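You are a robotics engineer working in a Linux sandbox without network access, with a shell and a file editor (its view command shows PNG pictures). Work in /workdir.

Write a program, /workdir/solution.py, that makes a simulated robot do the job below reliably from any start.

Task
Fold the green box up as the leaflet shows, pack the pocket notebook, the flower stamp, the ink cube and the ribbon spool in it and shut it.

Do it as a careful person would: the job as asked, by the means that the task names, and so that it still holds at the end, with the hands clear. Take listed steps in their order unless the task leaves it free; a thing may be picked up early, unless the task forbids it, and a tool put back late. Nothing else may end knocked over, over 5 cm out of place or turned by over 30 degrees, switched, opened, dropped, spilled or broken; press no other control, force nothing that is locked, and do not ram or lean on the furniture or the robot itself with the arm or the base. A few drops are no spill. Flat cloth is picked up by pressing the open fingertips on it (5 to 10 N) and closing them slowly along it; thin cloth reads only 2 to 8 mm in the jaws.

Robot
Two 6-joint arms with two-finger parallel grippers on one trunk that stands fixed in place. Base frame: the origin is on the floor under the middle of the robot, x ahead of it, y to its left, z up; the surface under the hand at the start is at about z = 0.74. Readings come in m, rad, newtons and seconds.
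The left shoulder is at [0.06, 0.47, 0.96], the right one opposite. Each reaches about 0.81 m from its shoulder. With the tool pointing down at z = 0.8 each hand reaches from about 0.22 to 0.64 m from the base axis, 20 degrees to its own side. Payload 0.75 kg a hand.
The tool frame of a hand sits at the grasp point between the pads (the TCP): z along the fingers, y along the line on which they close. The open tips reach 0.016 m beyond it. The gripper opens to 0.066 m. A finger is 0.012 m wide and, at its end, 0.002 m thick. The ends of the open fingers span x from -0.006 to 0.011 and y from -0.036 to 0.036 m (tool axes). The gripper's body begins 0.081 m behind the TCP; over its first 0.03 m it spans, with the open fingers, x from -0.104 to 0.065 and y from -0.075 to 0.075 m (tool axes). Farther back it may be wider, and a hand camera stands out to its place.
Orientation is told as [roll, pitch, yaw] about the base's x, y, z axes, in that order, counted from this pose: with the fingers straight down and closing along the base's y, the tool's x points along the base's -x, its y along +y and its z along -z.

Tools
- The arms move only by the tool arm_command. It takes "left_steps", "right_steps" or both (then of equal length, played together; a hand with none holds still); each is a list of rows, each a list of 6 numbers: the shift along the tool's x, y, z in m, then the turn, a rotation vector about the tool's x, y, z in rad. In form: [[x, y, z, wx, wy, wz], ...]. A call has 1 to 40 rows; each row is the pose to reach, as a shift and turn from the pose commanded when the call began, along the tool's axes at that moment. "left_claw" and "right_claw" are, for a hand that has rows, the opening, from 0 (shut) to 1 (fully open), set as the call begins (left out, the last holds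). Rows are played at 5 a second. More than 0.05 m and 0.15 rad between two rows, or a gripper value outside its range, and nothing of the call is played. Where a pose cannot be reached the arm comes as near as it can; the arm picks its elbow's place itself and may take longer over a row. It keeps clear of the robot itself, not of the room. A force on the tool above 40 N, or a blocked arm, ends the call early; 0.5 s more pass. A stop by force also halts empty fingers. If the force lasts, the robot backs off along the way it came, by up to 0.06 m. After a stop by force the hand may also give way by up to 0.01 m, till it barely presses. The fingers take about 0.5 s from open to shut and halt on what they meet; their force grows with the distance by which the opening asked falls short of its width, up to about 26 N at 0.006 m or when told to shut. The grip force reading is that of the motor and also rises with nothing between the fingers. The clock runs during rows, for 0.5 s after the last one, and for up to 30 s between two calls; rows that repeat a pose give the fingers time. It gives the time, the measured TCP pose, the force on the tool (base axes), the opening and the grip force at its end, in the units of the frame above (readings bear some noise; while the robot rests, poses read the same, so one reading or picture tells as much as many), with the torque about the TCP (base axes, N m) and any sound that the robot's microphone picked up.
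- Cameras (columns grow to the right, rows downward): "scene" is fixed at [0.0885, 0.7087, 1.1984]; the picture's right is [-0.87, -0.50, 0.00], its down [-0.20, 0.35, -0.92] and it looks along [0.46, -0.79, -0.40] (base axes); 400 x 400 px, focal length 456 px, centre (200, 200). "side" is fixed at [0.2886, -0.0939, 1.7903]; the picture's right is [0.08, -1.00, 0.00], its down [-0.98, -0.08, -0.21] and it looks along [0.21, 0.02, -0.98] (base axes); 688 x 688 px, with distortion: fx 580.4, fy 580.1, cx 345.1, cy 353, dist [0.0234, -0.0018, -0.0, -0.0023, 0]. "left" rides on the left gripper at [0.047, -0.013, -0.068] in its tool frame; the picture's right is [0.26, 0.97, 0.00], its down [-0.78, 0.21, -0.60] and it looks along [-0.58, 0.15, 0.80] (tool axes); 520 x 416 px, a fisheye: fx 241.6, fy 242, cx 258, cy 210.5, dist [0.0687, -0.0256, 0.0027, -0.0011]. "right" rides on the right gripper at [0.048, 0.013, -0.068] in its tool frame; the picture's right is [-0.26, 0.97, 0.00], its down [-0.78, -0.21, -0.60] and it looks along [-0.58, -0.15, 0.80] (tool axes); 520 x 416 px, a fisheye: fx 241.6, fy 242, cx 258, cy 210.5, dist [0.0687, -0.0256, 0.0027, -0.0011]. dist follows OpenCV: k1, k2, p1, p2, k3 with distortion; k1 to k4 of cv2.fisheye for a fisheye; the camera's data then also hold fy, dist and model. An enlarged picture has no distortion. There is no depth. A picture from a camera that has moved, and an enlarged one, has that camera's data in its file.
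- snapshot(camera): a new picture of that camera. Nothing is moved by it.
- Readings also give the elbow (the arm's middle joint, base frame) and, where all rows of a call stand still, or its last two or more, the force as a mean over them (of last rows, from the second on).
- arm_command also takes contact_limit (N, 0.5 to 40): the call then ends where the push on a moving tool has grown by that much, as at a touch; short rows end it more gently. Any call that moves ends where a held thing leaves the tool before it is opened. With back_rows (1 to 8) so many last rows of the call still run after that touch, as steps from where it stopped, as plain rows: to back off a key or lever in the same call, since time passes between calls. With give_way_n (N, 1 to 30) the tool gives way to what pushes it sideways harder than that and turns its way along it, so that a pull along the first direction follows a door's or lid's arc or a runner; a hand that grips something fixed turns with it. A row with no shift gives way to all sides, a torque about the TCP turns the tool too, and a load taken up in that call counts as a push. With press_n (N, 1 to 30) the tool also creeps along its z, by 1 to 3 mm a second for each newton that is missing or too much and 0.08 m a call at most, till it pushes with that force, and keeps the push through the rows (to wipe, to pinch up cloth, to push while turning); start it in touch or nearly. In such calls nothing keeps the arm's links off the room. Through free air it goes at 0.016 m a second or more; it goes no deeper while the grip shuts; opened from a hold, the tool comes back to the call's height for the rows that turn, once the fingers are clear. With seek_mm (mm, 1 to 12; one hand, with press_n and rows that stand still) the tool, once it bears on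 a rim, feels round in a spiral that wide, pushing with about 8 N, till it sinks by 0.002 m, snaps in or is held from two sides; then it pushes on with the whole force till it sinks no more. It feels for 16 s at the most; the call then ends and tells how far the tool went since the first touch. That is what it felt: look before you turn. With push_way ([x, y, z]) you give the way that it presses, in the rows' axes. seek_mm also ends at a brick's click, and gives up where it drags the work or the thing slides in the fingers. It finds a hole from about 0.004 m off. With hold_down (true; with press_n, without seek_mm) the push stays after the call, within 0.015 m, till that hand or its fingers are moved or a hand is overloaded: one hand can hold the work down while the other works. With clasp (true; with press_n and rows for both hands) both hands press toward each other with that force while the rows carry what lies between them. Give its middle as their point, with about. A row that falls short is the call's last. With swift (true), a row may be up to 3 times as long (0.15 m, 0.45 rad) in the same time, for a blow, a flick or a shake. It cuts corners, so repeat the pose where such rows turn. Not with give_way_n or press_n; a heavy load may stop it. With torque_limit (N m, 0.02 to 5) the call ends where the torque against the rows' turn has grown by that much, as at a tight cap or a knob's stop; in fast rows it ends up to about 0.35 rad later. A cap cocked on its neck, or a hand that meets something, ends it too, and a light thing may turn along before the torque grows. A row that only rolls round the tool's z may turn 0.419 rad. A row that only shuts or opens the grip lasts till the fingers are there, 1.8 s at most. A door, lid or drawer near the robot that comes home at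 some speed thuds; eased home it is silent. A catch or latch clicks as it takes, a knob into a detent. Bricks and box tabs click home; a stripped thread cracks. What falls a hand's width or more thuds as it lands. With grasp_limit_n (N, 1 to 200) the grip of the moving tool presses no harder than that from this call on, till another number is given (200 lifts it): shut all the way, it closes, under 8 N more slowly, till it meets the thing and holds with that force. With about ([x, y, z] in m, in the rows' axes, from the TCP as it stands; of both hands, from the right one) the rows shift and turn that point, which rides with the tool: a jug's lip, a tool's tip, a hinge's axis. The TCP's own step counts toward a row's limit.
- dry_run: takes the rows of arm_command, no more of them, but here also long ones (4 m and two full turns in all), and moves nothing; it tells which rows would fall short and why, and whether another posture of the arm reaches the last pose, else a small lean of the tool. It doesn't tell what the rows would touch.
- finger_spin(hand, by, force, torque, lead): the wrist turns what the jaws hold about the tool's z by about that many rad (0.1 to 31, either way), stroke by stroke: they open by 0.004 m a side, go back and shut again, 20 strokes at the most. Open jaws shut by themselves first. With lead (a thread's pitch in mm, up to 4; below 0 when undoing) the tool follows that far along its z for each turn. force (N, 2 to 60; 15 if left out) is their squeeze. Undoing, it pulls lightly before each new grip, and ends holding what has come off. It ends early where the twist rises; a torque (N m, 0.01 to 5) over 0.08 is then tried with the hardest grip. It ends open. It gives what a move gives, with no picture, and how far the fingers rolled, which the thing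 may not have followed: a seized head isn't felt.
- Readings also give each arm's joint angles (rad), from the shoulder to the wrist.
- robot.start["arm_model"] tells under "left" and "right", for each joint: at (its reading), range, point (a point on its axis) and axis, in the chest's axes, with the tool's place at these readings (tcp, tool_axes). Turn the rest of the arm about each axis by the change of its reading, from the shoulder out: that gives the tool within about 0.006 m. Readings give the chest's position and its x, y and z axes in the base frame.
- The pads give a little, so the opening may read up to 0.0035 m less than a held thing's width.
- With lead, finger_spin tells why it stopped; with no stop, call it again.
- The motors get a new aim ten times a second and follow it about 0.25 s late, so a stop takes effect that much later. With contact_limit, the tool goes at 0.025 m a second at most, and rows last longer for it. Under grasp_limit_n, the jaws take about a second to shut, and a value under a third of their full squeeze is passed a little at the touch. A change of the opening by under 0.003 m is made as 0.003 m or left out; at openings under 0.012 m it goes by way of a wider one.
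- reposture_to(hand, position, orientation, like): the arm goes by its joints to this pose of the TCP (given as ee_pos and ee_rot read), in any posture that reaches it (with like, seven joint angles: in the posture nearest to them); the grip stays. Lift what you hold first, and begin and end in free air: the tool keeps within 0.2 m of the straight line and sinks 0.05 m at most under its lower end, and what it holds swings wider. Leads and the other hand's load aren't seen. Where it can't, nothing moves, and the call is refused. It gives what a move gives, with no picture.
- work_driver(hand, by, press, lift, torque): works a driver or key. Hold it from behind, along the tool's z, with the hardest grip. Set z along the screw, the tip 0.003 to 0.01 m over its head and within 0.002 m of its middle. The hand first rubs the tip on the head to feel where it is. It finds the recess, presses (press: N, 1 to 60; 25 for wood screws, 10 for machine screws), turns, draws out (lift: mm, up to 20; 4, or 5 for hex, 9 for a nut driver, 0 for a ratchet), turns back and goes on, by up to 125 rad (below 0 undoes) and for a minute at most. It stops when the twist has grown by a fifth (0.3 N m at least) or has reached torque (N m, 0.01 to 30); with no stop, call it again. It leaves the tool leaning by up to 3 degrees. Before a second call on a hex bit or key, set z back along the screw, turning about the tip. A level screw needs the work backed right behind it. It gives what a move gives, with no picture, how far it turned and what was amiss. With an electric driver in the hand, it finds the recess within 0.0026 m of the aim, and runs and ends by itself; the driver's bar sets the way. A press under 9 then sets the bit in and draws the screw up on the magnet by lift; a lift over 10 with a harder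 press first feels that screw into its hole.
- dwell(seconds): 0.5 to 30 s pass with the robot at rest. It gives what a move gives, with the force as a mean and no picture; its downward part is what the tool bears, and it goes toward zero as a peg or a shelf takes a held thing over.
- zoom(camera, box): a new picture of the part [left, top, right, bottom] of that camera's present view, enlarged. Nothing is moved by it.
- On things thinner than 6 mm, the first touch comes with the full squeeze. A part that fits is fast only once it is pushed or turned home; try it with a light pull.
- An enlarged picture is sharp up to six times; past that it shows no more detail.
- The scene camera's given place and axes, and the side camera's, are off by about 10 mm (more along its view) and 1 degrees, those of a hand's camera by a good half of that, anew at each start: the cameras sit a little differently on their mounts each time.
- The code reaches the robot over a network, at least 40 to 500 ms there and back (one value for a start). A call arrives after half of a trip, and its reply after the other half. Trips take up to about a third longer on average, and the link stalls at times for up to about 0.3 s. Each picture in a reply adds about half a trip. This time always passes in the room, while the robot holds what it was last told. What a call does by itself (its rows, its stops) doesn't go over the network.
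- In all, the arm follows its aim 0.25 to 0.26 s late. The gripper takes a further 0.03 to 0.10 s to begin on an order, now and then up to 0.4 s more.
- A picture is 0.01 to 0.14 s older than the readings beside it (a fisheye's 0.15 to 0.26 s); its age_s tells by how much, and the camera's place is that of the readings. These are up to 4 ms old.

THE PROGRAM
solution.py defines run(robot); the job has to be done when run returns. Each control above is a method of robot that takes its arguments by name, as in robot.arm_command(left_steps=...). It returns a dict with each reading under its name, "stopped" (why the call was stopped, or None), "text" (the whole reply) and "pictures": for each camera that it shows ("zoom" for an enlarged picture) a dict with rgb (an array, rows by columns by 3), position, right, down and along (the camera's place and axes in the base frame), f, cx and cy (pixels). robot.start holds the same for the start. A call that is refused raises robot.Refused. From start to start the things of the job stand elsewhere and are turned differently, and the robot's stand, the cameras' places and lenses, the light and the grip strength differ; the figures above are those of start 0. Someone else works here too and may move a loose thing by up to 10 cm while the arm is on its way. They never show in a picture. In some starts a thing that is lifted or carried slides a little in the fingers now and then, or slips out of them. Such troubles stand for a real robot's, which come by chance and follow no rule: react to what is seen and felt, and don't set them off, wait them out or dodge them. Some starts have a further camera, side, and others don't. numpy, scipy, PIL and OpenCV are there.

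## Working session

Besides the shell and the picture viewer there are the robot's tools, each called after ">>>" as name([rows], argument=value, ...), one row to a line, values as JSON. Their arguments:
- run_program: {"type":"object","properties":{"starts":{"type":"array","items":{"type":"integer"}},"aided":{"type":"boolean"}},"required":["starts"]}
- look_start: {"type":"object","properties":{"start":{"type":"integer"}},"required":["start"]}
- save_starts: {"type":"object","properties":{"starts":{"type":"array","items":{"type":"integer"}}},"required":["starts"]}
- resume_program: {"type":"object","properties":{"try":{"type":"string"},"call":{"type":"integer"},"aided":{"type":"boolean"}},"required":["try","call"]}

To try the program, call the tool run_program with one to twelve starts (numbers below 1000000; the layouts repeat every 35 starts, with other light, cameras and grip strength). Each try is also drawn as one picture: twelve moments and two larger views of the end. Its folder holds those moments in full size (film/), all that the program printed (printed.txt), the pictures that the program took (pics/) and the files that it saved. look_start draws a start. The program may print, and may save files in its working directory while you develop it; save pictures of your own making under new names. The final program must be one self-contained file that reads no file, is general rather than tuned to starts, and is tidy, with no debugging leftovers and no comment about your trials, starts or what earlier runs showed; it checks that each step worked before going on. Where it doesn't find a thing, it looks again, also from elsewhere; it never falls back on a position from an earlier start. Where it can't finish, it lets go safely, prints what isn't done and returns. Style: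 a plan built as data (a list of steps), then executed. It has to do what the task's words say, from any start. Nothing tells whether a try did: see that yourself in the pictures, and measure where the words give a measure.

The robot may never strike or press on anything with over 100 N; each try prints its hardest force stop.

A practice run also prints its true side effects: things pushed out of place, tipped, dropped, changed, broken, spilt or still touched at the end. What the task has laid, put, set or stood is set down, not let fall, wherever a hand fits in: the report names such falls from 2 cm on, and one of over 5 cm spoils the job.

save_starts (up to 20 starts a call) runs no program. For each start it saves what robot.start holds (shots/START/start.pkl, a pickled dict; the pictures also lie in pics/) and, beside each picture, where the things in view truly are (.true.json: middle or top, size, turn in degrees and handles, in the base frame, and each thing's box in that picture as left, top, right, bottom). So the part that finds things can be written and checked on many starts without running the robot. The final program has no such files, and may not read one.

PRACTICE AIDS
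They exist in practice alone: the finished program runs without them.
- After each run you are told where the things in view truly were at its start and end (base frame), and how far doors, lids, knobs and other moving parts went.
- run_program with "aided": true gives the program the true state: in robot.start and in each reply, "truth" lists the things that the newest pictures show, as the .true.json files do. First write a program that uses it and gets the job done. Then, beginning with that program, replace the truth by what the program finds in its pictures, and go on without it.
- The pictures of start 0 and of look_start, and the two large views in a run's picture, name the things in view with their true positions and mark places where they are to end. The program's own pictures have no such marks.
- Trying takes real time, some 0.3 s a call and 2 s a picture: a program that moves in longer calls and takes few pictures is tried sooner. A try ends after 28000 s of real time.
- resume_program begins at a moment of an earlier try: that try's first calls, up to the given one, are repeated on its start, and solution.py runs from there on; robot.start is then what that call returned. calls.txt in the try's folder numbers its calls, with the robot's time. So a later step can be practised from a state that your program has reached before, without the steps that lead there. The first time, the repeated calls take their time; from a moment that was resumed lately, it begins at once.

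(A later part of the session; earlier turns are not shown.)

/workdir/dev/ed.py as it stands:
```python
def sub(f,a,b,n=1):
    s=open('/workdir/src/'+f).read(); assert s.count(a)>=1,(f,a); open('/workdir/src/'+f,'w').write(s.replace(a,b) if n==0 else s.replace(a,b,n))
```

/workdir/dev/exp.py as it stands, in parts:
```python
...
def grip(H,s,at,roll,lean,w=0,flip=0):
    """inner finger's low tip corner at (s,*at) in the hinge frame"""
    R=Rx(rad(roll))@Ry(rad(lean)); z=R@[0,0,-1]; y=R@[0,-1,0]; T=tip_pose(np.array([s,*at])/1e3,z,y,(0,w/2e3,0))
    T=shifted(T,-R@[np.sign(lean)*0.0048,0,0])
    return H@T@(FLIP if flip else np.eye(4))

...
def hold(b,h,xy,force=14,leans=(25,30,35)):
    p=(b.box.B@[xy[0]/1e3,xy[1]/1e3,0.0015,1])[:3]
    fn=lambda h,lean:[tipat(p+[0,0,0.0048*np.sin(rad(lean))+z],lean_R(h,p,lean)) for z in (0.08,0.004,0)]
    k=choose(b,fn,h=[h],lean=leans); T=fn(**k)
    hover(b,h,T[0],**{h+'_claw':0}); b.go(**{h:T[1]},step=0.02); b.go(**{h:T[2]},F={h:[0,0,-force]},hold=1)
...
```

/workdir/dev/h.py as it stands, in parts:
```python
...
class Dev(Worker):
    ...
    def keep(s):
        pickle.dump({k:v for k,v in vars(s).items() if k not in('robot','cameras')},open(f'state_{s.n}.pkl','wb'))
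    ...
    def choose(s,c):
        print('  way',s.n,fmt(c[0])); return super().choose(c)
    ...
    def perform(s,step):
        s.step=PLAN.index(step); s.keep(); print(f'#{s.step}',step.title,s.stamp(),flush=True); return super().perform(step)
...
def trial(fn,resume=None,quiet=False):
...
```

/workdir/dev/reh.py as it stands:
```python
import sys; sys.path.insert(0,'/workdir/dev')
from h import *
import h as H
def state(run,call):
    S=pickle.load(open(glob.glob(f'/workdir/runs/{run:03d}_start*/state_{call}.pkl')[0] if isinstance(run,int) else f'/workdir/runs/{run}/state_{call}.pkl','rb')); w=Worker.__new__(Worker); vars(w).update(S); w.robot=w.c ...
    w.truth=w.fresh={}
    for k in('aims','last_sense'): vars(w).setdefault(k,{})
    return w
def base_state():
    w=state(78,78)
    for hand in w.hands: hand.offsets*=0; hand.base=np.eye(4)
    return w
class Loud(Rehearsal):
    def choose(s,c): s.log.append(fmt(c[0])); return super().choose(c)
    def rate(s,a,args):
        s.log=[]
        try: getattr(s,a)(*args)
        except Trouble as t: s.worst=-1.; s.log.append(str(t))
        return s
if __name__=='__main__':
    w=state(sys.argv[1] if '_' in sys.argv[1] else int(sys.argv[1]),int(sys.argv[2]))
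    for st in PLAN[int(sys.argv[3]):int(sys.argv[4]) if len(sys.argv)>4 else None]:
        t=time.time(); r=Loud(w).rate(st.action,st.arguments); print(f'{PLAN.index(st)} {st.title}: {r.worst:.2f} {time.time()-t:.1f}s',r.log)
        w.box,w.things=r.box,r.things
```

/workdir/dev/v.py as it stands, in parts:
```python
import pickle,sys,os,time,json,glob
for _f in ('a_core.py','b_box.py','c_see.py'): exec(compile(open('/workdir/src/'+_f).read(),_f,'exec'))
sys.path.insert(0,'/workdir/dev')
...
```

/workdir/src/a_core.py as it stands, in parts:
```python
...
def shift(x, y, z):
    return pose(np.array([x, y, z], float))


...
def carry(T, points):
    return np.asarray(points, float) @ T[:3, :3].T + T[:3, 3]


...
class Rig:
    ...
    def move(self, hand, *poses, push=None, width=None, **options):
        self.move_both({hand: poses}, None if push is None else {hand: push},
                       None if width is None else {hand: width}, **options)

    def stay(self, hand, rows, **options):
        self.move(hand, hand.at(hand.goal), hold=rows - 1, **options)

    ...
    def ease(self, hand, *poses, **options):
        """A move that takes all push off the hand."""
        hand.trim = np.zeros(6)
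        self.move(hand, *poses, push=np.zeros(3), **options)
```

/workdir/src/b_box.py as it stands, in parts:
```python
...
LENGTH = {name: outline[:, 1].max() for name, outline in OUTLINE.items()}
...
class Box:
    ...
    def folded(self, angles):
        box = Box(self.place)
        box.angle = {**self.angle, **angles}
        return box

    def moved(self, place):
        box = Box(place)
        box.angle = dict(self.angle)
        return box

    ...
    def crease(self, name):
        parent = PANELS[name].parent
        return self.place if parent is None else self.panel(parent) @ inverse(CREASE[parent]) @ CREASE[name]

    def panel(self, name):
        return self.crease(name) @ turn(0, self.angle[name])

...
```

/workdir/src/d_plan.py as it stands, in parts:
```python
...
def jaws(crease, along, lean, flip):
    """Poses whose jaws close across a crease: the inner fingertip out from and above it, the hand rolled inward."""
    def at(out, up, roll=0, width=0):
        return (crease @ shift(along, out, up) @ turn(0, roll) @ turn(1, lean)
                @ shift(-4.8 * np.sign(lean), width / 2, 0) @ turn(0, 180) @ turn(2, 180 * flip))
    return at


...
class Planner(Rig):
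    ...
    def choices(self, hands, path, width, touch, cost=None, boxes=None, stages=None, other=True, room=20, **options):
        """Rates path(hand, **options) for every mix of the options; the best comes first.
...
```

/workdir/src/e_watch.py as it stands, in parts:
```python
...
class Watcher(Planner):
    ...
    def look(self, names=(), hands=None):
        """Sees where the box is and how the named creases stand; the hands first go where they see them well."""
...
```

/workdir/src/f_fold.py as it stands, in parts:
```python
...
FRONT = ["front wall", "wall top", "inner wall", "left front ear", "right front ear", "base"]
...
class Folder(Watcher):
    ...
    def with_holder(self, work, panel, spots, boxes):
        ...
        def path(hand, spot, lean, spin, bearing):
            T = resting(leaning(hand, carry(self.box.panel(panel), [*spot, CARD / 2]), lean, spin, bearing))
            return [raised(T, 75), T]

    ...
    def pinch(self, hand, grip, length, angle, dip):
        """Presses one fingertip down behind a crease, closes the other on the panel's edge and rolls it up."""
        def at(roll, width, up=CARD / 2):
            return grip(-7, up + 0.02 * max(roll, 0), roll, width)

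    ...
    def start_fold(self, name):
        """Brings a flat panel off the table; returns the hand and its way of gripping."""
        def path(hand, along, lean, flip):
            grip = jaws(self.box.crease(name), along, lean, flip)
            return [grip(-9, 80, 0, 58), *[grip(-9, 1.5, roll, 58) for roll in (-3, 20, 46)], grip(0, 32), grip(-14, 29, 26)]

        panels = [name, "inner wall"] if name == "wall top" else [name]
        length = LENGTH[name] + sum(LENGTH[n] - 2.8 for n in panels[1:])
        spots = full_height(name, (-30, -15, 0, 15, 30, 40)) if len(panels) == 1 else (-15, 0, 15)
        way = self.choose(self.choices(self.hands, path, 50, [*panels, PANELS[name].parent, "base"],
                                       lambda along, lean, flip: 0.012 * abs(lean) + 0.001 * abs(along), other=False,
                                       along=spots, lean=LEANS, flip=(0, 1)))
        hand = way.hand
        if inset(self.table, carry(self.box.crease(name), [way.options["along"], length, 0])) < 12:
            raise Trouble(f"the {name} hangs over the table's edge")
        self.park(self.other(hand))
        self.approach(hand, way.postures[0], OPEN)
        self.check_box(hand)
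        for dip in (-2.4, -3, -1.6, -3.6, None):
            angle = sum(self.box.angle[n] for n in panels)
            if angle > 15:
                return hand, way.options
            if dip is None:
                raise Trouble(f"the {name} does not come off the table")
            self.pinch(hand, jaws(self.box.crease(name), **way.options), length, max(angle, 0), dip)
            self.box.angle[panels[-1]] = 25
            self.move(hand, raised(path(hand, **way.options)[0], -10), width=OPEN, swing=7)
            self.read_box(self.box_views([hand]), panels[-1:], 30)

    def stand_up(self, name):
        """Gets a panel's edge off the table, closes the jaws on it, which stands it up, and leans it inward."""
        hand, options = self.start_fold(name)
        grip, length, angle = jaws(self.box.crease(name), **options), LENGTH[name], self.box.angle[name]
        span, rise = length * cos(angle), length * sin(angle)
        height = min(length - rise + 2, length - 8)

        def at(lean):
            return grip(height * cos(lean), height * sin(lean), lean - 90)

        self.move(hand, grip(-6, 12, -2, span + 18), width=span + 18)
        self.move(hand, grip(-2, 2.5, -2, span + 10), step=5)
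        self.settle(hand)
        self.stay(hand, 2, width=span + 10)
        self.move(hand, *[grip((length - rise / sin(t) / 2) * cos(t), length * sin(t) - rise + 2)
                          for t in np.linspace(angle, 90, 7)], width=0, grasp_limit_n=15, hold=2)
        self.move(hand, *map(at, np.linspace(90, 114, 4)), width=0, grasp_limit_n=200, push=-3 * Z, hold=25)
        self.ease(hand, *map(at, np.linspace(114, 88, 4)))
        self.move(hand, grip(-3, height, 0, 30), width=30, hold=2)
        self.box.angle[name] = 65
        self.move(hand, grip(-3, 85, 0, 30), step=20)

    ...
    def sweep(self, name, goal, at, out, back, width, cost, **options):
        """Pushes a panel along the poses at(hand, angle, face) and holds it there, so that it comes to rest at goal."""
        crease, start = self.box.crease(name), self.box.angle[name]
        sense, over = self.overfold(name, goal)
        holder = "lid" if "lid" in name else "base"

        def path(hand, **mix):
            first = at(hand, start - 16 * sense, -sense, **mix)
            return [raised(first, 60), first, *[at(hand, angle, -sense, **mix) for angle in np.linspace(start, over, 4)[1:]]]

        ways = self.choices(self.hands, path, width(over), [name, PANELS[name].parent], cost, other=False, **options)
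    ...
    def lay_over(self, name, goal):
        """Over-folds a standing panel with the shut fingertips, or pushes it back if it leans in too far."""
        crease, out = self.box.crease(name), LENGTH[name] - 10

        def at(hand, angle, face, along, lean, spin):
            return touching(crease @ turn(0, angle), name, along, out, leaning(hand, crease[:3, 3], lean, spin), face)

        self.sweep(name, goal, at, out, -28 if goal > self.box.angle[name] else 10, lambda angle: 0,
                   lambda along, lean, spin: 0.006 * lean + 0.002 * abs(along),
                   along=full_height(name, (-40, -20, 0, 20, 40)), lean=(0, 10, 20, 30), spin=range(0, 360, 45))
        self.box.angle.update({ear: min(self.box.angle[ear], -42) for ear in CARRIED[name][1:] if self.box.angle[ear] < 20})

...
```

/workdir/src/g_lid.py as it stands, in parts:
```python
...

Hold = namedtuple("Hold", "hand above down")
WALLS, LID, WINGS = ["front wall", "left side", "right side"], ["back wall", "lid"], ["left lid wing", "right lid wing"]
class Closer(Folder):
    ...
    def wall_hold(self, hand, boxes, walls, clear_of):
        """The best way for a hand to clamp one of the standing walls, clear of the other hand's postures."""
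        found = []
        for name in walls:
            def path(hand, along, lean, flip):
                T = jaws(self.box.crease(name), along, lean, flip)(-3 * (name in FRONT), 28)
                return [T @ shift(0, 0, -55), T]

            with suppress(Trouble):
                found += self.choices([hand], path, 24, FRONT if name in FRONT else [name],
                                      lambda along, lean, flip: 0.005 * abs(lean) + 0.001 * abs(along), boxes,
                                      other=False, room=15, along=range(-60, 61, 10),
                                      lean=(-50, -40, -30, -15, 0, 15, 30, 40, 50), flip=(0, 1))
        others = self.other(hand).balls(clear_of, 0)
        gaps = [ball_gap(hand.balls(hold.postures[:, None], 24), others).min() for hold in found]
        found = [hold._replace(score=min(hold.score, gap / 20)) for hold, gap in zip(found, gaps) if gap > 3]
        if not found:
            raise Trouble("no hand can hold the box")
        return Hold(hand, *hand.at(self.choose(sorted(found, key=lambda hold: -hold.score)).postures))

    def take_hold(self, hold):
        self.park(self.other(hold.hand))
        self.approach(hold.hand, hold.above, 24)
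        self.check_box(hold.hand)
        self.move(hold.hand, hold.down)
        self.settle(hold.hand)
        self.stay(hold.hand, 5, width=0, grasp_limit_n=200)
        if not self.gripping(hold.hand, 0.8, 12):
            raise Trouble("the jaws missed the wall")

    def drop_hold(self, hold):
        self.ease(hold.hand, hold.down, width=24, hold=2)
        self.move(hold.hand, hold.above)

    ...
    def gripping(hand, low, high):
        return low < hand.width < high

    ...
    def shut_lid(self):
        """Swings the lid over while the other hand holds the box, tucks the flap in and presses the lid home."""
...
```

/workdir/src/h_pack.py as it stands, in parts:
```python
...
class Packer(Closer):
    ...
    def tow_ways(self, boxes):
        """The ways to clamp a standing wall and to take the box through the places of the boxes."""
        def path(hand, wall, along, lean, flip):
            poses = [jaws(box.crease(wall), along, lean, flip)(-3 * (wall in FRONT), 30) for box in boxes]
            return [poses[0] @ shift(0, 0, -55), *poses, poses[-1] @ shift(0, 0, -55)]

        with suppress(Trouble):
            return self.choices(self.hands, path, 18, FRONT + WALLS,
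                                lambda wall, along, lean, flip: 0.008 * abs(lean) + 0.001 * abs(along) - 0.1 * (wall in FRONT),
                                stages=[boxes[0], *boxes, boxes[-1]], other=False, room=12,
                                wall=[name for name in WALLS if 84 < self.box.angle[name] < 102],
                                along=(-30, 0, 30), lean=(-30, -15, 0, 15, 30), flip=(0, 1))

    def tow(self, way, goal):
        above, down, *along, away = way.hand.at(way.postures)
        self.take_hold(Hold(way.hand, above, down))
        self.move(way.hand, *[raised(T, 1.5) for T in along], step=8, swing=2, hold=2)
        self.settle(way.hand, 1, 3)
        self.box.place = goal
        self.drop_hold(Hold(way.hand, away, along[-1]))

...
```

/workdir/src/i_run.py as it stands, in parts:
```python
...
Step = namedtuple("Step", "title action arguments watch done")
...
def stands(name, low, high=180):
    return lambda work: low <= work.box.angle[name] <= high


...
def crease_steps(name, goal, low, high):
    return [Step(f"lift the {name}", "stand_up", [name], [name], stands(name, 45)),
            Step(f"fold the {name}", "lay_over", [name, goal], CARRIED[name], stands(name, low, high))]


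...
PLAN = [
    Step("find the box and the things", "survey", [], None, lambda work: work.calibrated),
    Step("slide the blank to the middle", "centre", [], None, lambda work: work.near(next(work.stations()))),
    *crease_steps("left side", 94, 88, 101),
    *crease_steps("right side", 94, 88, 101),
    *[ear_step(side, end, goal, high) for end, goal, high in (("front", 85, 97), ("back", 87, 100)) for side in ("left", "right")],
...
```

>>> resume_program(try="090_start0", call=707, aided=true)

```text
start 0: the program ran to its end; ended at 1924 s after 464 calls; force stops 3, the hardest at 40 N; side effects: none; picture: runs/100_start0/film.png
truly, at the start (base frame, m): green box middle [0.487, -0.109, 0.741], turned -1.0 degrees; pocket notebook middle [0.627, 0.297, 0.748], turned -35.0 degrees; green box inside top [0.487, -0.107, 0.743], turned -1.0 degrees; flower stamp middle [0.43, 0.277, 0.75], turned 10.0 degrees; ink cube middle [0.37, -0.438, 0.75], turned -88.0 degrees; ribbon spool middle [0.558, -0.429, 0.749], turned -169.0 degrees; green box left front ear middle [0.376, -0.215, 0.741], turned to -0.0 degrees (shut 90.0, open 0.0); green box left side middle [0.377, -0.108, 0.741], turned to 0.0 degrees (shut 90.0, open 0.0); green box front wall middle [0.486, -0.214, 0.741], turned to -0.0 degrees (shut 90.0, open 0.0); green box wall top middle [0.486, -0.241, 0.741], turned to -0.0 degrees (shut 90.0, open 0.0); green box inner wall middle [0.485, -0.268, 0.741], turned to 0.0 degrees (shut 90.0, open 0.0); green box left lid wing middle [0.39, 0.101, 0.741], turned to 0.0 degrees (shut 90.0, open 0.0); green box left back ear middle [0.379, -0.003, 0.741], turned to 0.0 degrees (shut 90.0, open 0.0); green box back wall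 middle [0.489, -0.004, 0.741], turned to -0.0 degrees (shut 90.0, open 0.0); green box right front ear middle [0.596, -0.218, 0.741], turned to -0.0 degrees (shut 90.0, open 0.0); green box lid middle [0.49, 0.096, 0.741], turned to 0.0 degrees (shut 90.0, open 0.0)
truly, at the end (base frame, m): green box middle [0.426, -0.093, 0.741], turned -11.0 degrees; pocket notebook middle [0.627, 0.297, 0.748], turned -35.0 degrees; green box inside top [0.426, -0.091, 0.743], turned -11.0 degrees; flower stamp middle [0.43, 0.278, 0.75], turned 9.0 degrees; ink cube middle [0.37, -0.438, 0.75], turned -88.0 degrees; ribbon spool middle [0.558, -0.429, 0.749], turned -169.0 degrees; green box left back ear middle [0.382, -0.004, 0.765], turned to 88.4 degrees (shut 90.0, open 0.0); green box left side middle [0.341, -0.077, 0.765], turned to 90.2 degrees (shut 90.0, open 0.0); green box back wall middle [0.445, 0.011, 0.743], turned to 4.5 degrees (shut 90.0, open 0.0); green box left lid wing middle [0.366, 0.13, 0.757], turned to 0.7 degrees (shut 90.0, open 0.0); green box right back ear middle [0.5, -0.025, 0.765], turned to 86.0 degrees (shut 90.0, open 0.0); green box lid flap middle [0.481, 0.201, 0.77], turned to 1.0 degrees (shut 90.0, open 0.0); green box wall top middle [0.411, -0.17, 0.79], turned to 71.3 degrees (shut 90.0, open 0.0); green box lid middle [0.464, 0.108, 0.756], turned to 3.5 degrees (shut 90.0, open 0.0); green box inner wall middle [0.412, -0.166, 0.767], turned to 107.4 degrees (shut 90.0, open 0.0); green box front wall middle [0.411, -0.173, 0.765], turned to 89.8 degrees (shut 90.0, open 0.0)
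truly, parts that move: green box left front ear turns from 90 (shut) to 0 (open) degrees: -0 at the start, -0 to 89.6 on the way, 89.6 at the end; green box left side turns from 90 (shut) to 0 (open) degrees: 0 at the start, 0 to 90.6 on the way, 90.2 at the end; green box front wall turns from 90 (shut) to 0 (open) degrees: -0 at the start, -0 to 90.5 on the way, 89.8 at the end; green box wall top turns from 90 (shut) to 0 (open) degrees: -0 at the start, -0 to 81.7 on the way, 71.3 at the end; green box inner wall turns from 90 (shut) to 0 (open) degrees: 0 at the start, 0 to 108.3 on the way, 107.4 at the end; green box left lid wing turns from 90 (shut) to 0 (open) degrees: 0 at the start, 0 to 0.7 on the way, 0.7 at the end; green box left back ear turns from 90 (shut) to 0 (open) degrees: 0 at the start, 0 to 88.9 on the way, 88.4 at the end; green box back wall turns from 90 (shut) to 0 (open) degrees: -0 at the start, -1.3 to 84.2 on the way, 4.5 at the end
) wt=83/76 llw=4/0
  TEXT 831 left hand out of reach, approached as far as the arm can: row 8 (row 8: joint 2 at its end (1 is at the shoulder); short by 0.003 m and 0.017 rad) sto
While trying to lift the left lid wing: the arm stopped in row 8 (left hand): the force on the tool passed its limit at 40 N.
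  look 844 (406,-93,-16.3) err(1.1,-0.5,0.1) wt=83/76 iw=98/103 llw=1/0
  way 846 l 0.67 al=30,le=25,fl=1
  look 867 (399,-95,-19.4) err(1.7,-0.1,0.2) wt=83/76 llw=-2/0
  look 881 (390,-96,-24.3) err(0.9,0.0,0.1) wt=83/76 llw=-2/0
  TEXT 889 stopped in row 8 (left hand): the force on the tool passed its limit at 40 N (the readings are from after the stop)
While trying to lift the left lid wing: the arm stopped in row 8 (left hand): the force on the tool passed its limit at 40 N.
  look 902 (385,-96,-26.2) err(0.9,-0.3,0.1) wt=83/76 iw=98/103 llw=-0/0
  slide (435,-80,0.0)
  way 904 r 1.10 wa=front wall,al=0,le=0,fl=0
  look 925 (435,-80,0.1) err(0.0,-0.2,0.1) wt=83/74 iw=98/105
  way 925 l 0.97 al=30,le=0,fl=0
  look 946 (429,-85,-5.3) err(0.3,0.7,-0.2) wt=83/74 llw=1/0
  look 959 (423,-87,-8.8) err(-0.6,0.7,-0.2) wt=83/74 llw=-3/0
  look 972 (418,-90,-13.2) err(-0.5,0.5,-0.1) wt=83/74 llw=-0/0
While trying to lift the left lid wing: the left arm cannot follow its path.
  look 995 (409,-96,-19.3) err(0.8,-0.4,0.1) wt=82/74 iw=98/105 llw=0/0
  slide (435,-80,0.0)
  way 997 r 1.10 wa=front wall,al=0,le=0,fl=0
  look 1020 (434,-81,-0.5) err(-0.7,-0.3,0.1) wt=82/72 iw=98/106
  way 1020 l 0.97 al=30,le=0,fl=1
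  look 1040 (433,-84,-3.7) err(2.3,-0.3,0.0) llw=-1/0
  look 1054 (425,-88,-8.1) err(1.3,-0.5,0.1) llw=-3/0
  look 1068 (420,-91,-12.7) err(1.8,-0.7,0.1) llw=-1/0
While trying to lift the left lid wing: the left arm cannot follow its path.
  look 1090 (412,-94,-18.5) err(0.8,-0.2,0.1) wt=82/72 iw=98/106 llw=1/1
  slide (435,-80,0.0)
  way 1092 r 1.10 wa=front wall,al=0,le=0,fl=0
  look 1112 (435,-81,-0.0) err(-0.2,-0.4,0.2) wt=82/71 iw=98/107
  way 1112 l 0.97 al=30,le=0,fl=0
  look 1134 (432,-83,-4.5) err(1.2,0.3,0.0) wt=82/71 llw=0/1
  look 1149 (425,-87,-9.5) err(-1.0,0.4,-0.2) wt=82/71 llw=6/1
  TEXT 1156 stopped in row 9 (left hand): the force on the tool passed its limit at 40 N (the readings are from after the stop)
While trying to lift the left lid wing: the arm stopped in row 9 (left hand): the force on the tool passed its limit at 40 N.
  look 1169 (426,-87,-9.7) err(0.9,-0.4,0.1) wt=82/71 iw=98/107 llw=2/1
end [1171 p267 1921s real 565 cpu 79]
```

```bash
cd /workdir; head -20 runs/100_start0/printed.txt | cut -c1-200; awk '$1>=925 && $1<=946' runs/100_start0/trace.txt | grep -v "visit\|anchor\|travel" | cut -c1-150;  grep -n "lift the .* lid wing" -A8 runs/090_start0/printed.txt | cut -c1-130 | head -24
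```

```text
#13 fold the back wall up [707 p144 1140s real 0 cpu 1]
  way 707 l 0.44 al=-25,le=40,sw=45,sp=0
  way 707 r 1.00 al=0,le=0,fl=0
  look 735 (465,-128,-30.4) err(0.6,-1.2,0.1) wt=83/79 bw=39/40 lid=10/9
#14 lay the lid back on the table [735 p151 1204s real 52 cpu 8]
  way 735 l 0.52 al=-25,le=20,sp=315
  way 735 r 1.00 al=0,le=0,fl=0
  look 765 (467,-126,-30.2) err(0.5,-0.5,0.2) wt=83/77 iw=98/102 bw=2/2 lid=2/3
#15 lift the left lid wing [765 p158 1262s real 98 cpu 15]
  slide (435,-80,0.0)
  way 765 r 1.10 wa=front wall,al=0,le=0,fl=0
  look 785 (435,-82,-0.4) err(-0.2,-0.5,0.2) wt=83/76 iw=98/103
  way 785 l 0.97 al=30,le=0,fl=0
  look 808 (424,-85,-6.4) err(0.3,0.9,-0.2) wt=83/76 llw=2/0
  look 821 (408,-91,-13.9) err(0.1,0.5,-0.0) wt=83/76 llw=4/0
  TEXT 831 left hand out of reach, approached as far as the arm can: row 8 (row 8: joint 2 at its end (1 is at the shoulder); short by 0.003 m and 0.017 rad) sto
While trying to lift the left lid wing: the arm stopped in row 8 (left hand): the force on the tool passed its limit at 40 N.
  look 844 (406,-93,-16.3) err(1.1,-0.5,0.1) wt=83/76 iw=98/103 llw=1/0
  way 846 l 0.67 al=30,le=25,fl=1
  look 867 (399,-95,-19.4) err(1.7,-0.1,0.2) wt=83/76 llw=-2/0
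933 1534s pinch:80<start_fold:116 | l* [-102 232 26] m[-1 0 0] F[1 -2 4] w51 g0
934 1535s settle:355<pinch:81 | l* [-101 234 25] m[-1 1 0] F[-6 7 2] w51 g0
935 1536s press:30<pinch:82 | l* [-100 234 19] m[1 0 -1] F[2 -2 3] w51 g0
936 1538s press:31<pinch:82 | l* [-103 238 13] m[-2 4 -7] F[2 -3 3] w51 g0
937 1539s press:32<pinch:82 | l* [-108 242 5] m[-7 9 -15] F[0 0 4] w51 g0
938 1540s pinch:84<start_fold:116 | l* [-105 247 4] m[-4 14 -16] F[-4 4 2] w31 g0
939 1546s pinch:86<start_fold:116 | l* [-85 244 16] m[4 12 -16] F[-10 7 3] w28 g0
940 1550s pinch:88<start_fold:116 | l* [-84 241 21] m[3 9 -13] F[-10 8 4] w28 g0
941 1551s pinch:89<start_fold:116 | l* [-88 233 32] m[-1 2 -4] F[3 -2 -6] w28 g0
942 1552s pinch:90<start_fold:116 | l* [-90 227 62] m[-1 0 0] F[13 -11 -5] w54 g0
943 1554s start_fold:118<stand_up:123 | l* [-104 221 89] m[-2 -1 0] F[7 -9 -2] w66 g0
73:#15 lift the left lid wing [857 p179 1396s real 370 cpu 37]
74-  way 857 l 0.86 al=40,le=8,fl=1
75-  TEXT 873 stopped in row 3 (left hand): the held thing left the tool
76-  look 879 (419,-88,-8.7) err(0.7,-0.2,0.0) llw=26/24
77-  look 898 (423,-91,-8.8) err(1.0,-1.0,0.2) llw=65/65
78-#16 fold the left lid wing [898 p189 1470s real 443 cpu 44]
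79-  way 898 l 0.96 al=20,le=0,sp=315
80-  way 900 r 0.81 sp=(45, 15),le=30,sp=135,be=0
81-  look 930 (423,-90,-8.9) err(1.3,-0.5,0.1) llw=80/80
--
85:#17 lift the right lid wing [968 p203 1606s real 583 cpu 63]
86-  slide (410,-80,0.0)
87-  way 968 l 0.94 sp=205,le=10,sp=0
88-  way 968 r 0.94 sp=0,le=10,sp=45
89-  look 1000 (410,-79,-4.9) err(-0.3,0.3,-0.0) 
90-  way 1000 l 0.57 al=-30,le=0,fl=1
91-  look 1023 (405,-80,-3.5) err(-1.3,-1.0,-0.0) rlw=18/17
92-  look 1039 (402,-80,-3.6) err(0.9,-0.9,0.1) wt=51/81 rlw=67
93-#18 fold the right lid wing [1039 p220 1724s real 670 cpu 76]
```

```bash
cd /workdir; python3 - <<'E'
import sys; sys.path.insert(0,'dev')
from ed import sub
sub('b_box.py','''    def moved(self''','''    def pressed(self):
        """The box as it is when a finger holds its lid down on the table."""
        return self.folded({"back wall": 0, "lid": 0})

    def moved(self''')
sub('f_fold.py','carry(self.box.panel(panel), [*spot','carry(self.box.pressed().panel(panel), [*spot')
sub('f_fold.py','''            grip = jaws(self.box.crease(name), along, lean, flip)
            return [grip(-9, 80''','''            grip = jaws(self.box.pressed().crease(name), along, lean, flip)
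            return [grip(-9, 80''')
sub('f_fold.py','self.pinch(hand, jaws(self.box.crease(name), **way.options)','self.pinch(hand, jaws(self.box.pressed().crease(name), **way.options)')
sub('f_fold.py','grip, length, angle = jaws(self.box.crease(name), **options)','grip, length, angle = jaws(self.box.pressed().crease(name), **options)')
sub('f_fold.py','crease, start = self.box.crease(name), self.box.angle[name]','crease, start = self.box.pressed().crease(name), self.box.angle[name]')
sub('f_fold.py','crease, out = self.box.crease(name), LENGTH[name] - 10','crease, out = self.box.pressed().crease(name), LENGTH[name] - 10')
sub('g_lid.py','Hold = namedtuple("Hold", "hand above down")','Hold = namedtuple("Hold", "hand wall above down")')
sub('g_lid.py','''        found = []
        for name in walls:
            def path(hand, along, lean, flip):
                T = jaws(self.box.crease(name), along, lean, flip)(-3 * (name in FRONT), 28)
                return [T @ shift(0, 0, -55), T]

            with suppress(Trouble):
                found += self.choices([hand], path, 24, FRONT if name in FRONT else [name],
                                      lambda along, lean, flip: 0.005 * abs(lean) + 0.001 * abs(along), boxes,
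                                      other=False, room=15, along=range(-60, 61, 10),
                                      lean=(-50, -40, -30, -15, 0, 15, 30, 40, 50), flip=(0, 1))
''','''        def path(hand, wall, along, lean, flip):
            T = jaws(self.box.crease(wall), along, lean, flip)(-3 * (wall in FRONT), 28)
            return [T @ shift(0, 0, -55), T]

        found = []
        for name in walls:
            with suppress(Trouble):
                found += self.choices([hand], path, 24, FRONT if name in FRONT else [name],
                                      lambda wall, along, lean, flip: 0.005 * abs(lean) + 0.001 * abs(along), boxes,
                                      other=False, room=15, wall=[name], along=range(-60, 61, 10),
                                      lean=(-50, -40, -30, -15, 0, 15, 30, 40, 50), flip=(0, 1))
''')
sub('g_lid.py','''        return Hold(hand, *hand.at(self.choose(sorted(found, key=lambda hold: -hold.score)).postures))''','''        hold = self.choose(sorted(found, key=lambda hold: -hold.score))
        return Hold(hand, hold.options["wall"], *hand.at(hold.postures))''')
sub('g_lid.py','''    def take_hold(self, hold):
''','''    def take_hold(self, hold):
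        """Clamps a wall; the front wall only lightly, since a hard grip eases its tabs out."""
''')
sub('g_lid.py','self.stay(hold.hand, 5, width=0, grasp_limit_n=200)','self.stay(hold.hand, 6, width=0, grasp_limit_n=11 if hold.wall in FRONT else 200)')
sub('g_lid.py','self.gripping(hold.hand, 0.8, 12)','self.gripping(hold.hand, 0.8, 13)')
sub('g_lid.py','self.ease(hold.hand, hold.down, width=24, hold=2)','self.ease(hold.hand, hold.down, width=24, hold=2, grasp_limit_n=200)')
sub('h_pack.py','Hold(way.hand, above, down)','Hold(way.hand, way.options["wall"], above, down)')
sub('h_pack.py','Hold(way.hand, away, along[-1])','Hold(way.hand, way.options["wall"], away, along[-1])')
sub('h_pack.py','- 0.1 * (wall in FRONT),','+ 0.2 * (wall in FRONT),')
sub('i_run.py','''    return [Step(f"lift the {name}", "stand_up", [name], [name], stands(name, 45)),
            Step(f"fold the {name}", "lay_over", [name, goal], CARRIED[name], stands(name, low, high))]''','''    return [Step(f"lift the {name}", "stand_up", [name], [name], stands(name, 45)),
            Step(f"fold the {name}", "lay_over", [name, goal], CARRIED[name], stands(name, low, high))]''')
E
ls runs/100_start0 | grep state | tr '\n' ' '
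cat > solution.py <<'E'
import sys; sys.path.insert(0,'/workdir/dev')
from h import *
def go(b):
    for i in range(15,22):
        if not b.perform(PLAN[i]): return
    b.keep(); print('before shut',b.n)
    b.probe=['front wall','lid','back wall','lid flap','left lid wing','right lid wing']
    b.shut_lid(); b.probe=None; b.look(LID)
run=trial(go,(100,765),True)
E
python3 dev/reh.py 100 765 13 15
```

```text
state_1171.pkl state_707.pkl state_735.pkl state_765.pkl 13 fold the back wall up: 0.48 0.7s ['l 0.48 al=-25,le=40,sw=45,sp=90', 'r 1.00 wa=front wall,al=0,le=0,fl=0']
14 lay the lid back on the table: 0.56 0.3s ['l 0.56 al=-25,le=20,sp=315', 'r 1.00 wa=front wall,al=0,le=0,fl=0']
```

>>> resume_program(try="100_start0", call=765, aided=true)

```text
start 0: the program ran to its end; ended at 1777 s after 299 calls; force stops 0; side effects: none; picture: runs/101_start0/film.png
truly, at the start (base frame, m): green box middle [0.487, -0.109, 0.741], turned -1.0 degrees; pocket notebook middle [0.627, 0.297, 0.748], turned -35.0 degrees; green box inside top [0.487, -0.107, 0.743], turned -1.0 degrees; flower stamp middle [0.43, 0.277, 0.75], turned 10.0 degrees; ink cube middle [0.37, -0.438, 0.75], turned -88.0 degrees; ribbon spool middle [0.558, -0.429, 0.749], turned -169.0 degrees; green box left front ear middle [0.376, -0.215, 0.741], turned to -0.0 degrees (shut 90.0, open 0.0); green box left side middle [0.377, -0.108, 0.741], turned to 0.0 degrees (shut 90.0, open 0.0); green box front wall middle [0.486, -0.214, 0.741], turned to -0.0 degrees (shut 90.0, open 0.0); green box wall top middle [0.486, -0.241, 0.741], turned to -0.0 degrees (shut 90.0, open 0.0); green box inner wall middle [0.485, -0.268, 0.741], turned to 0.0 degrees (shut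 90.0, open 0.0); green box left lid wing middle [0.39, 0.101, 0.741], turned to 0.0 degrees (shut 90.0, open 0.0); green box left back ear middle [0.379, -0.003, 0.741], turned to 0.0 degrees (shut 90.0, open 0.0); green box back wall middle [0.489, -0.004, 0.741], turned to -0.0 degrees (shut 90.0, open 0.0); green box right front ear middle [0.596, -0.218, 0.741], turned to -0.0 degrees (shut 90.0, open 0.0); green box lid middle [0.49, 0.096, 0.741], turned to 0.0 degrees (shut 90.0, open 0.0)
truly, at the end (base frame, m): green box middle [0.384, -0.107, 0.741], turned 28.0 degrees; pocket notebook middle [0.627, 0.297, 0.748], turned -35.0 degrees; green box inside top [0.383, -0.106, 0.743], turned 28.0 degrees; flower stamp middle [0.43, 0.278, 0.75], turned 9.0 degrees; ink cube middle [0.37, -0.438, 0.75], turned -88.0 degrees; ribbon spool middle [0.558, -0.429, 0.749], turned -169.0 degrees; green box lid flap middle [0.242, 0.156, 0.769], turned to 1.1 degrees (shut 90.0, open 0.0); green box lid middle [0.287, 0.073, 0.755], turned to 3.6 degrees (shut 90.0, open 0.0); green box left lid wing middle [0.216, 0.035, 0.774], turned to 96.0 degrees (shut 90.0, open 0.0); green box right back ear middle [0.399, -0.008, 0.765], turned to 86.2 degrees (shut 90.0, open 0.0); green box left back ear middle [0.294, -0.066, 0.765], turned to 88.3 degrees (shut 90.0, open 0.0); green box back wall middle [0.334, -0.015, 0.743], turned to 4.2 degrees (shut 90.0, open 0.0); green box right lid wing middle [0.373, 0.122, 0.761], turned to 16.9 degrees (shut 90.0, open 0.0); green box right side middle [0.46, -0.066, 0.765], turned to 90.5 degrees (shut 90.0, open 0.0); green box left side middle [0.308, -0.148, 0.765], turned to 90.2 degrees (shut 90.0, open 0.0); green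 box wall top middle [0.421, -0.176, 0.789], turned to 76.9 degrees (shut 90.0, open 0.0)
truly, parts that move: green box left front ear turns from 90 (shut) to 0 (open) degrees: -0 at the start, -0 to 89.6 on the way, 89.6 at the end; green box left side turns from 90 (shut) to 0 (open) degrees: 0 at the start, 0 to 90.6 on the way, 90.2 at the end; green box front wall turns from 90 (shut) to 0 (open) degrees: -0 at the start, -0 to 90.5 on the way, 89.6 at the end; green box wall top turns from 90 (shut) to 0 (open) degrees: -0 at the start, -0 to 81.7 on the way, 76.9 at the end; green box inner wall turns from 90 (shut) to 0 (open) degrees: 0 at the start, 0 to 102 on the way, 102 at the end; green box left lid wing turns from 90 (shut) to 0 (open) degrees: 0 at the start, 0 to 165.3 on the way, 96 at the end; green box left back ear turns from 90 (shut) to 0 (open) degrees: 0 at the start, 0 to 88.9 on the way, 88.3 at the end; green box back wall turns from 90 (shut) to 0 (open) degrees: -0 at the start, -1.3 to 84.2 on the way, 4.2 at the end
```

```bash
cd /workdir; cut -c1-170 runs/101_start0/log.txt | grep -v "^  way" | head -90
```

```text
#15 lift the left lid wing [765 p158 1262s real 0 cpu 1]
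  slide (435,-80,0.0)
  look 785 (435,-81,-0.5) err(-0.6,-0.1,0.1) wt=83/77 iw=98/102
  TEXT 803 stopped in row 3 (left hand): the held thing left the tool
  look 809 (436,-84,-3.3) err(0.9,0.4,-0.0) iw=98/102 llw=23/22
  look 828 (438,-85,-2.9) err(0.7,-0.1,0.1) wt=83/77 iw=98/102 llw=65/65
#16 fold the left lid wing [828 p175 1366s real 67 cpu 11]
  look 864 (438,-83,-3.5) err(0.9,-0.1,0.1) wt=83/77 iw=98/102 llw=87/87
  look 900 (438,-84,-3.7) err(0.9,-0.3,0.1) wt=83/77 iw=98/102 llw=96/96
#17 lift the right lid wing [900 p189 1500s real 154 cpu 25]
  slide (410,-80,0.0)
  look 923 (410,-81,-0.2) err(-0.4,-0.3,0.1) wt=83/77 iw=98/102
  look 946 (405,-83,2.9) err(-1.5,-1.1,-0.0) iw=98/102 rlw=15/14
  look 965 (402,-86,7.1) err(0.4,-0.5,0.2) wt=83/77 rlw=18/17
  look 991 (397,-88,13.3) err(0.4,-0.0,0.1) wt=83/77 rlw=19/17 lf=4/1
  look 1016 (391,-91,19.7) err(0.3,-0.1,0.1) wt=83/77 rlw=19/16 lf=4/1
  look 1040 (386,-95,25.1) err(0.5,-0.1,0.1) wt=83/77 rlw=19/17
  look 1064 (383,-101,29.3) err(0.3,-0.3,0.1) wt=83/77 rlw=19/17
end [1064 p234 1777s real 327 cpu 48]
```

```bash
cd /workdir; awk '$1>=929 && $1<=985' runs/101_start0/trace.txt | grep -v "visit\|anchor\|travel" | cut -c1-130; awk '$1>=1023 && $1<=1035' runs/090_start0/trace.txt | grep -v "visit\|anchor\|travel" | cut -c1-130;  awk '$1>=809 && $1<=822' runs/101_start0/trace.txt | grep -v "visit\|anchor\|travel" | cut -c1-130
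```

```text
931 1551s pinch:80<start_fold:116 | l* [100 219 7] m[0 -1 1] F[-5 4 3] w51 g0
932 1552s settle:355<pinch:81 | l* [98 220 3] m[-2 0 -2] F[-15 10 3] w51 g0
933 1553s settle:355<pinch:81 | l* [101 220 8] m[0 0 2] F[8 -6 -4] w51 g0
934 1554s settle:355<pinch:81 | l* [103 220 5] m[2 0 -1] F[-11 7 2] w51 g0
935 1556s press:30<pinch:82 | l* [103 220 0] m[3 0 0] F[2 -1 4] w51 g0
936 1557s press:31<pinch:82 | l* [103 220 0] m[3 0 -1] F[-6 2 10] w51 g0
937 1558s press:32<pinch:82 | l* [103 220 -1] m[3 0 -1] F[-1 1 22] w50 g0
938 1559s pinch:84<start_fold:116 | l* [100 220 -1] m[0 0 -2] F[10 -6 25] w44 g9
939 1565s pinch:86<start_fold:116 | l* [92 223 11] m[0 3 -3] F[4 -1 15] w32 g0
940 1569s pinch:88<start_fold:116 | l* [88 222 11] m[-2 2 -6] F[6 -4 13] w27 g0
941 1570s pinch:89<start_fold:116 | l* [87 223 17] m[-3 3 -3] F[4 -2 -7] w29 g0
942 1572s pinch:90<start_fold:116 | l* [91 220 43] m[-1 0 -2] F[0 1 -7] w54 g0
943 1573s start_fold:118<stand_up:123 | l* [101 221 68] m[-1 1 -2] F[-12 9 0] w66 g0
947 1576s stand_up:131<perform:184 | l* [104 221 11] m[0 1 0] F[2 -2 2] w55 g0
948 1577s stand_up:132<perform:184 | l* [103 222 0] m[-1 2 -2] F[-10 8 5] w55 g0
949 1578s settle:355<stand_up:133 | l* [104 221 1] m[0 1 0] F[-11 9 2] w55 g0
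950 1579s settle:355<stand_up:133 | l* [105 220 1] m[1 0 0] F[-13 10 2] w55 g0
951 1580s settle:355<stand_up:133 | l* [105 219 3] m[1 -1 1] F[15 -11 -5] w55 g0
952 1581s stand_up:134<perform:184 | l* [104 219 3] m[0 -1 1] F[9 -7 -4] w48 g0
953 1584s stand_up:135<perform:184 | l* [82 219 32] m[0 -1 1] F[13 -10 -4] w0 g20
954 1591s stand_up:137<perform:184 | l* [66 221 23] m[-3 1 -5] F[6 -7 -5] w0 g20
955 1594s stand_up:138<perform:184 | l* [81 220 30] m[-2 0 -1] F[-11 9 1] w0 g21
956 1595s stand_up:139<perform:184 | l* [93 220 31] m[-1 0 0] F[-10 9 2] w30 g0
957 1596s stand_up:141<perform:184 | l* [93 220 84] m[-1 0 -1] F[1 0 -5] w30 g0
973 1620s stand_up:131<perform:184 | l* [102 206 10] m[-2 1 -1] F[-9 9 3] w55 g0
974 1621s stand_up:132<perform:184 | l* [103 205 1] m[-1 0 -1] F[-6 7 3] w55 g0
975 1622s settle:355<stand_up:133 | l* [104 204 0] m[0 -1 -1] F[-8 8 3] w55 g0
976 1624s settle:355<stand_up:133 | l* [105 206 4] m[2 1 2] F[5 -6 -6] w55 g0
977 1625s settle:355<stand_up:133 | l* [104 205 2] m[0 0 0] F[5 -4 -4] w55 g0
978 1626s stand_up:134<perform:184 | l* [103 205 2] m[-1 0 1] F[4 -4 -3] w47 g0
979 1628s stand_up:135<perform:184 | l* [82 206 29] m[-1 1 -1] F[11 -12 -4] w1 g0
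980 1635s stand_up:137<perform:184 | l* [68 209 21] m[-2 4 -6] F[4 -8 -4] w1 g0
981 1638s stand_up:138<perform:184 | l* [81 206 28] m[-2 1 -1] F[-10 11 2] w1 g0
982 1639s stand_up:139<perform:184 | l* [92 205 28] m[-2 0 -1] F[-9 8 3] w30 g0
983 1640s stand_up:141<perform:184 | l* [93 206 84] m[-1 1 -1] F[-1 0 -5] w30 g0
1024 1697s stand_up:131<perform:182 | l* [103 235 10] m[-1 0 -1] F[4 -1 4] w55 g0
1025 1698s stand_up:132<perform:182 | l* [103 235 1] m[-1 0 -1] F[1 -1 3] w55 g0
1026 1700s stand_up:134<perform:182 | l* [102 235 0] m[-2 0 -2] F[-12 8 5] w47 g0
1027 1702s stand_up:135<perform:182 | l* [83 236 29] m[1 1 0] F[15 -9 -4] w2 g26
1028 1709s stand_up:137<perform:182 | l* [69 238 24] m[-1 3 -2] F[7 -7 -3] w2 g25
1029 1712s stand_up:138<perform:182 | l* [81 235 28] m[-2 0 -1] F[-13 8 1] w2 g26
1030 1713s stand_up:139<perform:182 | l* [93 236 28] m[-1 0 -1] F[-12 7 2] w30 g0
1031 1714s stand_up:141<perform:182 | l* [93 236 84] m[-1 1 -1] F[-1 1 -6] w30 g0
810 1335s stand_up:131<perform:184 | l* [-106 221 8] m[-2 1 -3] F[2 -2 4] w54 g0
811 1336s stand_up:132<perform:184 | l* [-105 222 0] m[-2 2 -2] F[-3 2 8] w54 g0
812 1337s settle:355<stand_up:133 | l* [-103 219 1] m[0 -1 -1] F[1 -2 -4] w54 g0
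813 1338s settle:355<stand_up:133 | l* [-103 219 1] m[0 -1 -1] F[1 -1 -6] w54 g0
814 1339s settle:355<stand_up:133 | l* [-104 221 1] m[-1 1 0] F[-2 1 -6] w54 g0
815 1340s stand_up:134<perform:184 | l* [-103 221 2] m[0 1 1] F[2 -3 -4] w46 g0
816 1342s stand_up:135<perform:184 | l* [-83 221 25] m[-1 1 -1] F[-3 4 3] w12 g12
817 1349s stand_up:137<perform:184 | l* [-70 222 24] m[2 2 0] F[-5 6 4] w2 g24
818 1352s stand_up:138<perform:184 | l* [-81 222 26] m[2 2 0] F[7 -5 0] w2 g24
819 1353s stand_up:139<perform:184 | l* [-95 221 23] m[0 1 -3] F[7 -7 -6] w30 g0
820 1354s stand_up:141<perform:184 | l* [-96 222 81] m[-2 2 -4] F[-1 1 -6] w30 g0
```

```bash
cd /workdir; python3 - <<'E'
import sys; sys.path.insert(0,'dev')
from ed import sub
sub('f_fold.py','''        self.stay(hand, 2, width=span + 10)
        self.move(hand, *[grip((length - rise / sin(t) / 2) * cos(t), length * sin(t) - rise + 2)
                          for t in np.linspace(angle, 90, 7)], width=0, grasp_limit_n=15, hold=2)
''','''        self.stay(hand, 2, width=span + 10, push=-3 * Z)
        self.stay(hand, 4, width=0, grasp_limit_n=15)
        self.move(hand, *[grip((length - rise / sin(t) / 2) * cos(t), length * sin(t) - rise + 2)
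                          for t in np.linspace(angle, 90, 12)], hold=2)
''')
E
cat > solution.py <<'E'
import sys; sys.path.insert(0,'/workdir/dev')
from h import *
def go(b):
    for i in range(17,22):
        if not b.perform(PLAN[i]): return
    b.keep(); print('before shut',b.n)
    b.probe=['front wall','lid','back wall','lid flap','left lid wing','right lid wing']
    b.shut_lid(); b.probe=None; b.look(LID)
run=trial(go,(101,900),True)
E
```

```text
(no output)
```

>>> resume_program(try="101_start0", call=900, aided=true)

```text
start 0: the program ran to its end; ended at 1766 s after 129 calls; force stops 0; side effects: kit box back is still touched; kit box lid is still touched; picture: runs/102_start0/film.png
truly, at the start (base frame, m): green box middle [0.487, -0.109, 0.741], turned -1.0 degrees; pocket notebook middle [0.627, 0.297, 0.748], turned -35.0 degrees; green box inside top [0.487, -0.107, 0.743], turned -1.0 degrees; flower stamp middle [0.43, 0.277, 0.75], turned 10.0 degrees; ink cube middle [0.37, -0.438, 0.75], turned -88.0 degrees; ribbon spool middle [0.558, -0.429, 0.749], turned -169.0 degrees; green box left front ear middle [0.376, -0.215, 0.741], turned to -0.0 degrees (shut 90.0, open 0.0); green box left side middle [0.377, -0.108, 0.741], turned to 0.0 degrees (shut 90.0, open 0.0); green box front wall middle [0.486, -0.214, 0.741], turned to -0.0 degrees (shut 90.0, open 0.0); green box wall top middle [0.486, -0.241, 0.741], turned to -0.0 degrees (shut 90.0, open 0.0); green box inner wall middle [0.485, -0.268, 0.741], turned to 0.0 degrees (shut 90.0, open 0.0); green box left lid wing middle [0.39, 0.101, 0.741], turned to 0.0 degrees (shut 90.0, open 0.0); green box left back ear middle [0.379, -0.003, 0.741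], turned to 0.0 degrees (shut 90.0, open 0.0); green box back wall middle [0.489, -0.004, 0.741], turned to -0.0 degrees (shut 90.0, open 0.0); green box right front ear middle [0.596, -0.218, 0.741], turned to -0.0 degrees (shut 90.0, open 0.0); green box lid middle [0.49, 0.096, 0.741], turned to 0.0 degrees (shut 90.0, open 0.0)
truly, at the end (base frame, m): green box middle [0.244, -0.018, 0.798], turned 11.0 degrees; pocket notebook middle [0.627, 0.297, 0.748], turned -35.0 degrees; green box inside top [0.244, -0.016, 0.799], turned 11.0 degrees; flower stamp middle [0.43, 0.278, 0.75], turned 9.0 degrees; ink cube middle [0.37, -0.438, 0.75], turned -88.0 degrees; ribbon spool middle [0.558, -0.429, 0.749], turned -169.0 degrees; green box left front ear middle [0.239, -0.095, 0.861], turned to 89.6 degrees (shut 90.0, open 0.0); green box left side middle [0.196, -0.025, 0.874], turned to 90.2 degrees (shut 90.0, open 0.0); green box wall top middle [0.296, -0.081, 0.84], turned to 76.6 degrees (shut 90.0, open 0.0); green box left back ear middle [0.194, 0.055, 0.848], turned to 87.3 degrees (shut 90.0, open 0.0); green box inner wall middle [0.28, -0.083, 0.823], turned to 102.3 degrees (shut 90.0, open 0.0); green box front wall middle [0.281, -0.09, 0.823], turned to 89.6 degrees (shut 90.0, open 0.0); green box left lid wing middle [0.162, 0.174, 0.87], turned to 96.1 degrees (shut 90.0, open 0.0); green box back wall middle [0.219, 0.084, 0.793], turned to 14.7 degrees (shut 90.0, open 0.0); green box lid middle [0.209, 0.183, 0.803], turned to -0.1 degrees (shut 90.0, open 0.0); green box right back ear middle [0.28, 0.073, 0.767], turned to 85.5 degrees (shut 90.0, open 0.0)
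truly, parts that move: green box left front ear turns from 90 (shut) to 0 (open) degrees: -0 at the start, -0 to 89.6 on the way, 89.6 at the end; green box left side turns from 90 (shut) to 0 (open) degrees: 0 at the start, 0 to 90.4 on the way, 90.2 at the end; green box front wall turns from 90 (shut) to 0 (open) degrees: -0 at the start, -0 to 89.6 on the way, 89.6 at the end; green box wall top turns from 90 (shut) to 0 (open) degrees: -0 at the start, -0 to 77.1 on the way, 76.6 at the end; green box inner wall turns from 90 (shut) to 0 (open) degrees: 0 at the start, 0 to 102.3 on the way, 102.3 at the end; green box left lid wing turns from 90 (shut) to 0 (open) degrees: 0 at the start, 0 to 165.3 on the way, 96.1 at the end; green box left back ear turns from 90 (shut) to 0 (open) degrees: 0 at the start, 0 to 88.8 on the way, 87.3 at the end; green box back wall turns from 90 (shut) to 0 (open) degrees: -0 at the start, -0 to 31.3 on the way, 14.7 at the end
```

```bash
cd /workdir; cut -c1-170 runs/102_start0/log.txt | grep -v "^  way" | head -90
```

```text
#17 lift the right lid wing [900 p189 1500s real 0 cpu 1]
  slide (410,-80,0.0)
  look 921 (410,-83,0.0) err(-0.8,-0.3,0.1) wt=83/77 iw=98/102
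  look 943 (391,-82,1.2) err(-58.1,3.3,-2.3) rs=38/90 rfe=78/90 rbe=46/86 lbe=1/88 iw=98/102 bw=-8/7 lid=9/2 rlw=0/15 lf=86/1
While trying to lift the right lid wing: the box does not look as it should.
  look 957 (340,-212,24.6) err(-256.4,-73.4,-22.7) rs=6/90 rfe=78/90 rbe=-50/86 lbe=1/88 bw=-2/9 lid=9/3 rlw=-2/15 lf=92/1
While trying to lift the right lid wing: the box does not look as it should.
  look 975 (223,-287,16.1) err(-130.2,-235.0,-16.0) rs=3/90 rfe=104/90 rbe=-64/96 lbe=1/88 fw=100/90 wt=-2/77 iw=-2/102 bw=-2/31 lid=8/3 rlw=-1/15
While trying to lift the right lid wing: the box does not look as it should.
  look 993 (214,-229,-6.1) err(-110.9,-191.5,-26.9) rbe=-56/86 lbe=1/87 fw=100/90 wt=-2/77 iw=-2/102 bw=1/15 lid=9/-0 rlw=57 llw=48/96
While trying to lift the right lid wing: the box does not look as it should.
  look 1011 (251,-195,10.6) err(-63.0,-173.1,-9.9) rs=115/90 rbe=-50/86 lbe=1/87 fw=100/90 wt=62/77 iw=124/102 bw=-3/15 lid=8/-0 rlw=36
While trying to lift the right lid wing: the box does not look as it should.
  look 1029 (224,-18,17.4) err(-26.9,1.2,-2.4) rs=61/90 rfe=75/90 lbe=0/87 fw=80/90 wt=17/77 iw=-1/102 bw=2/15 lid=9/-0 rlw=-1
While trying to lift the right lid wing: the box does not look as it should.
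end [1029 p222 1765s real 249 cpu 79]
```

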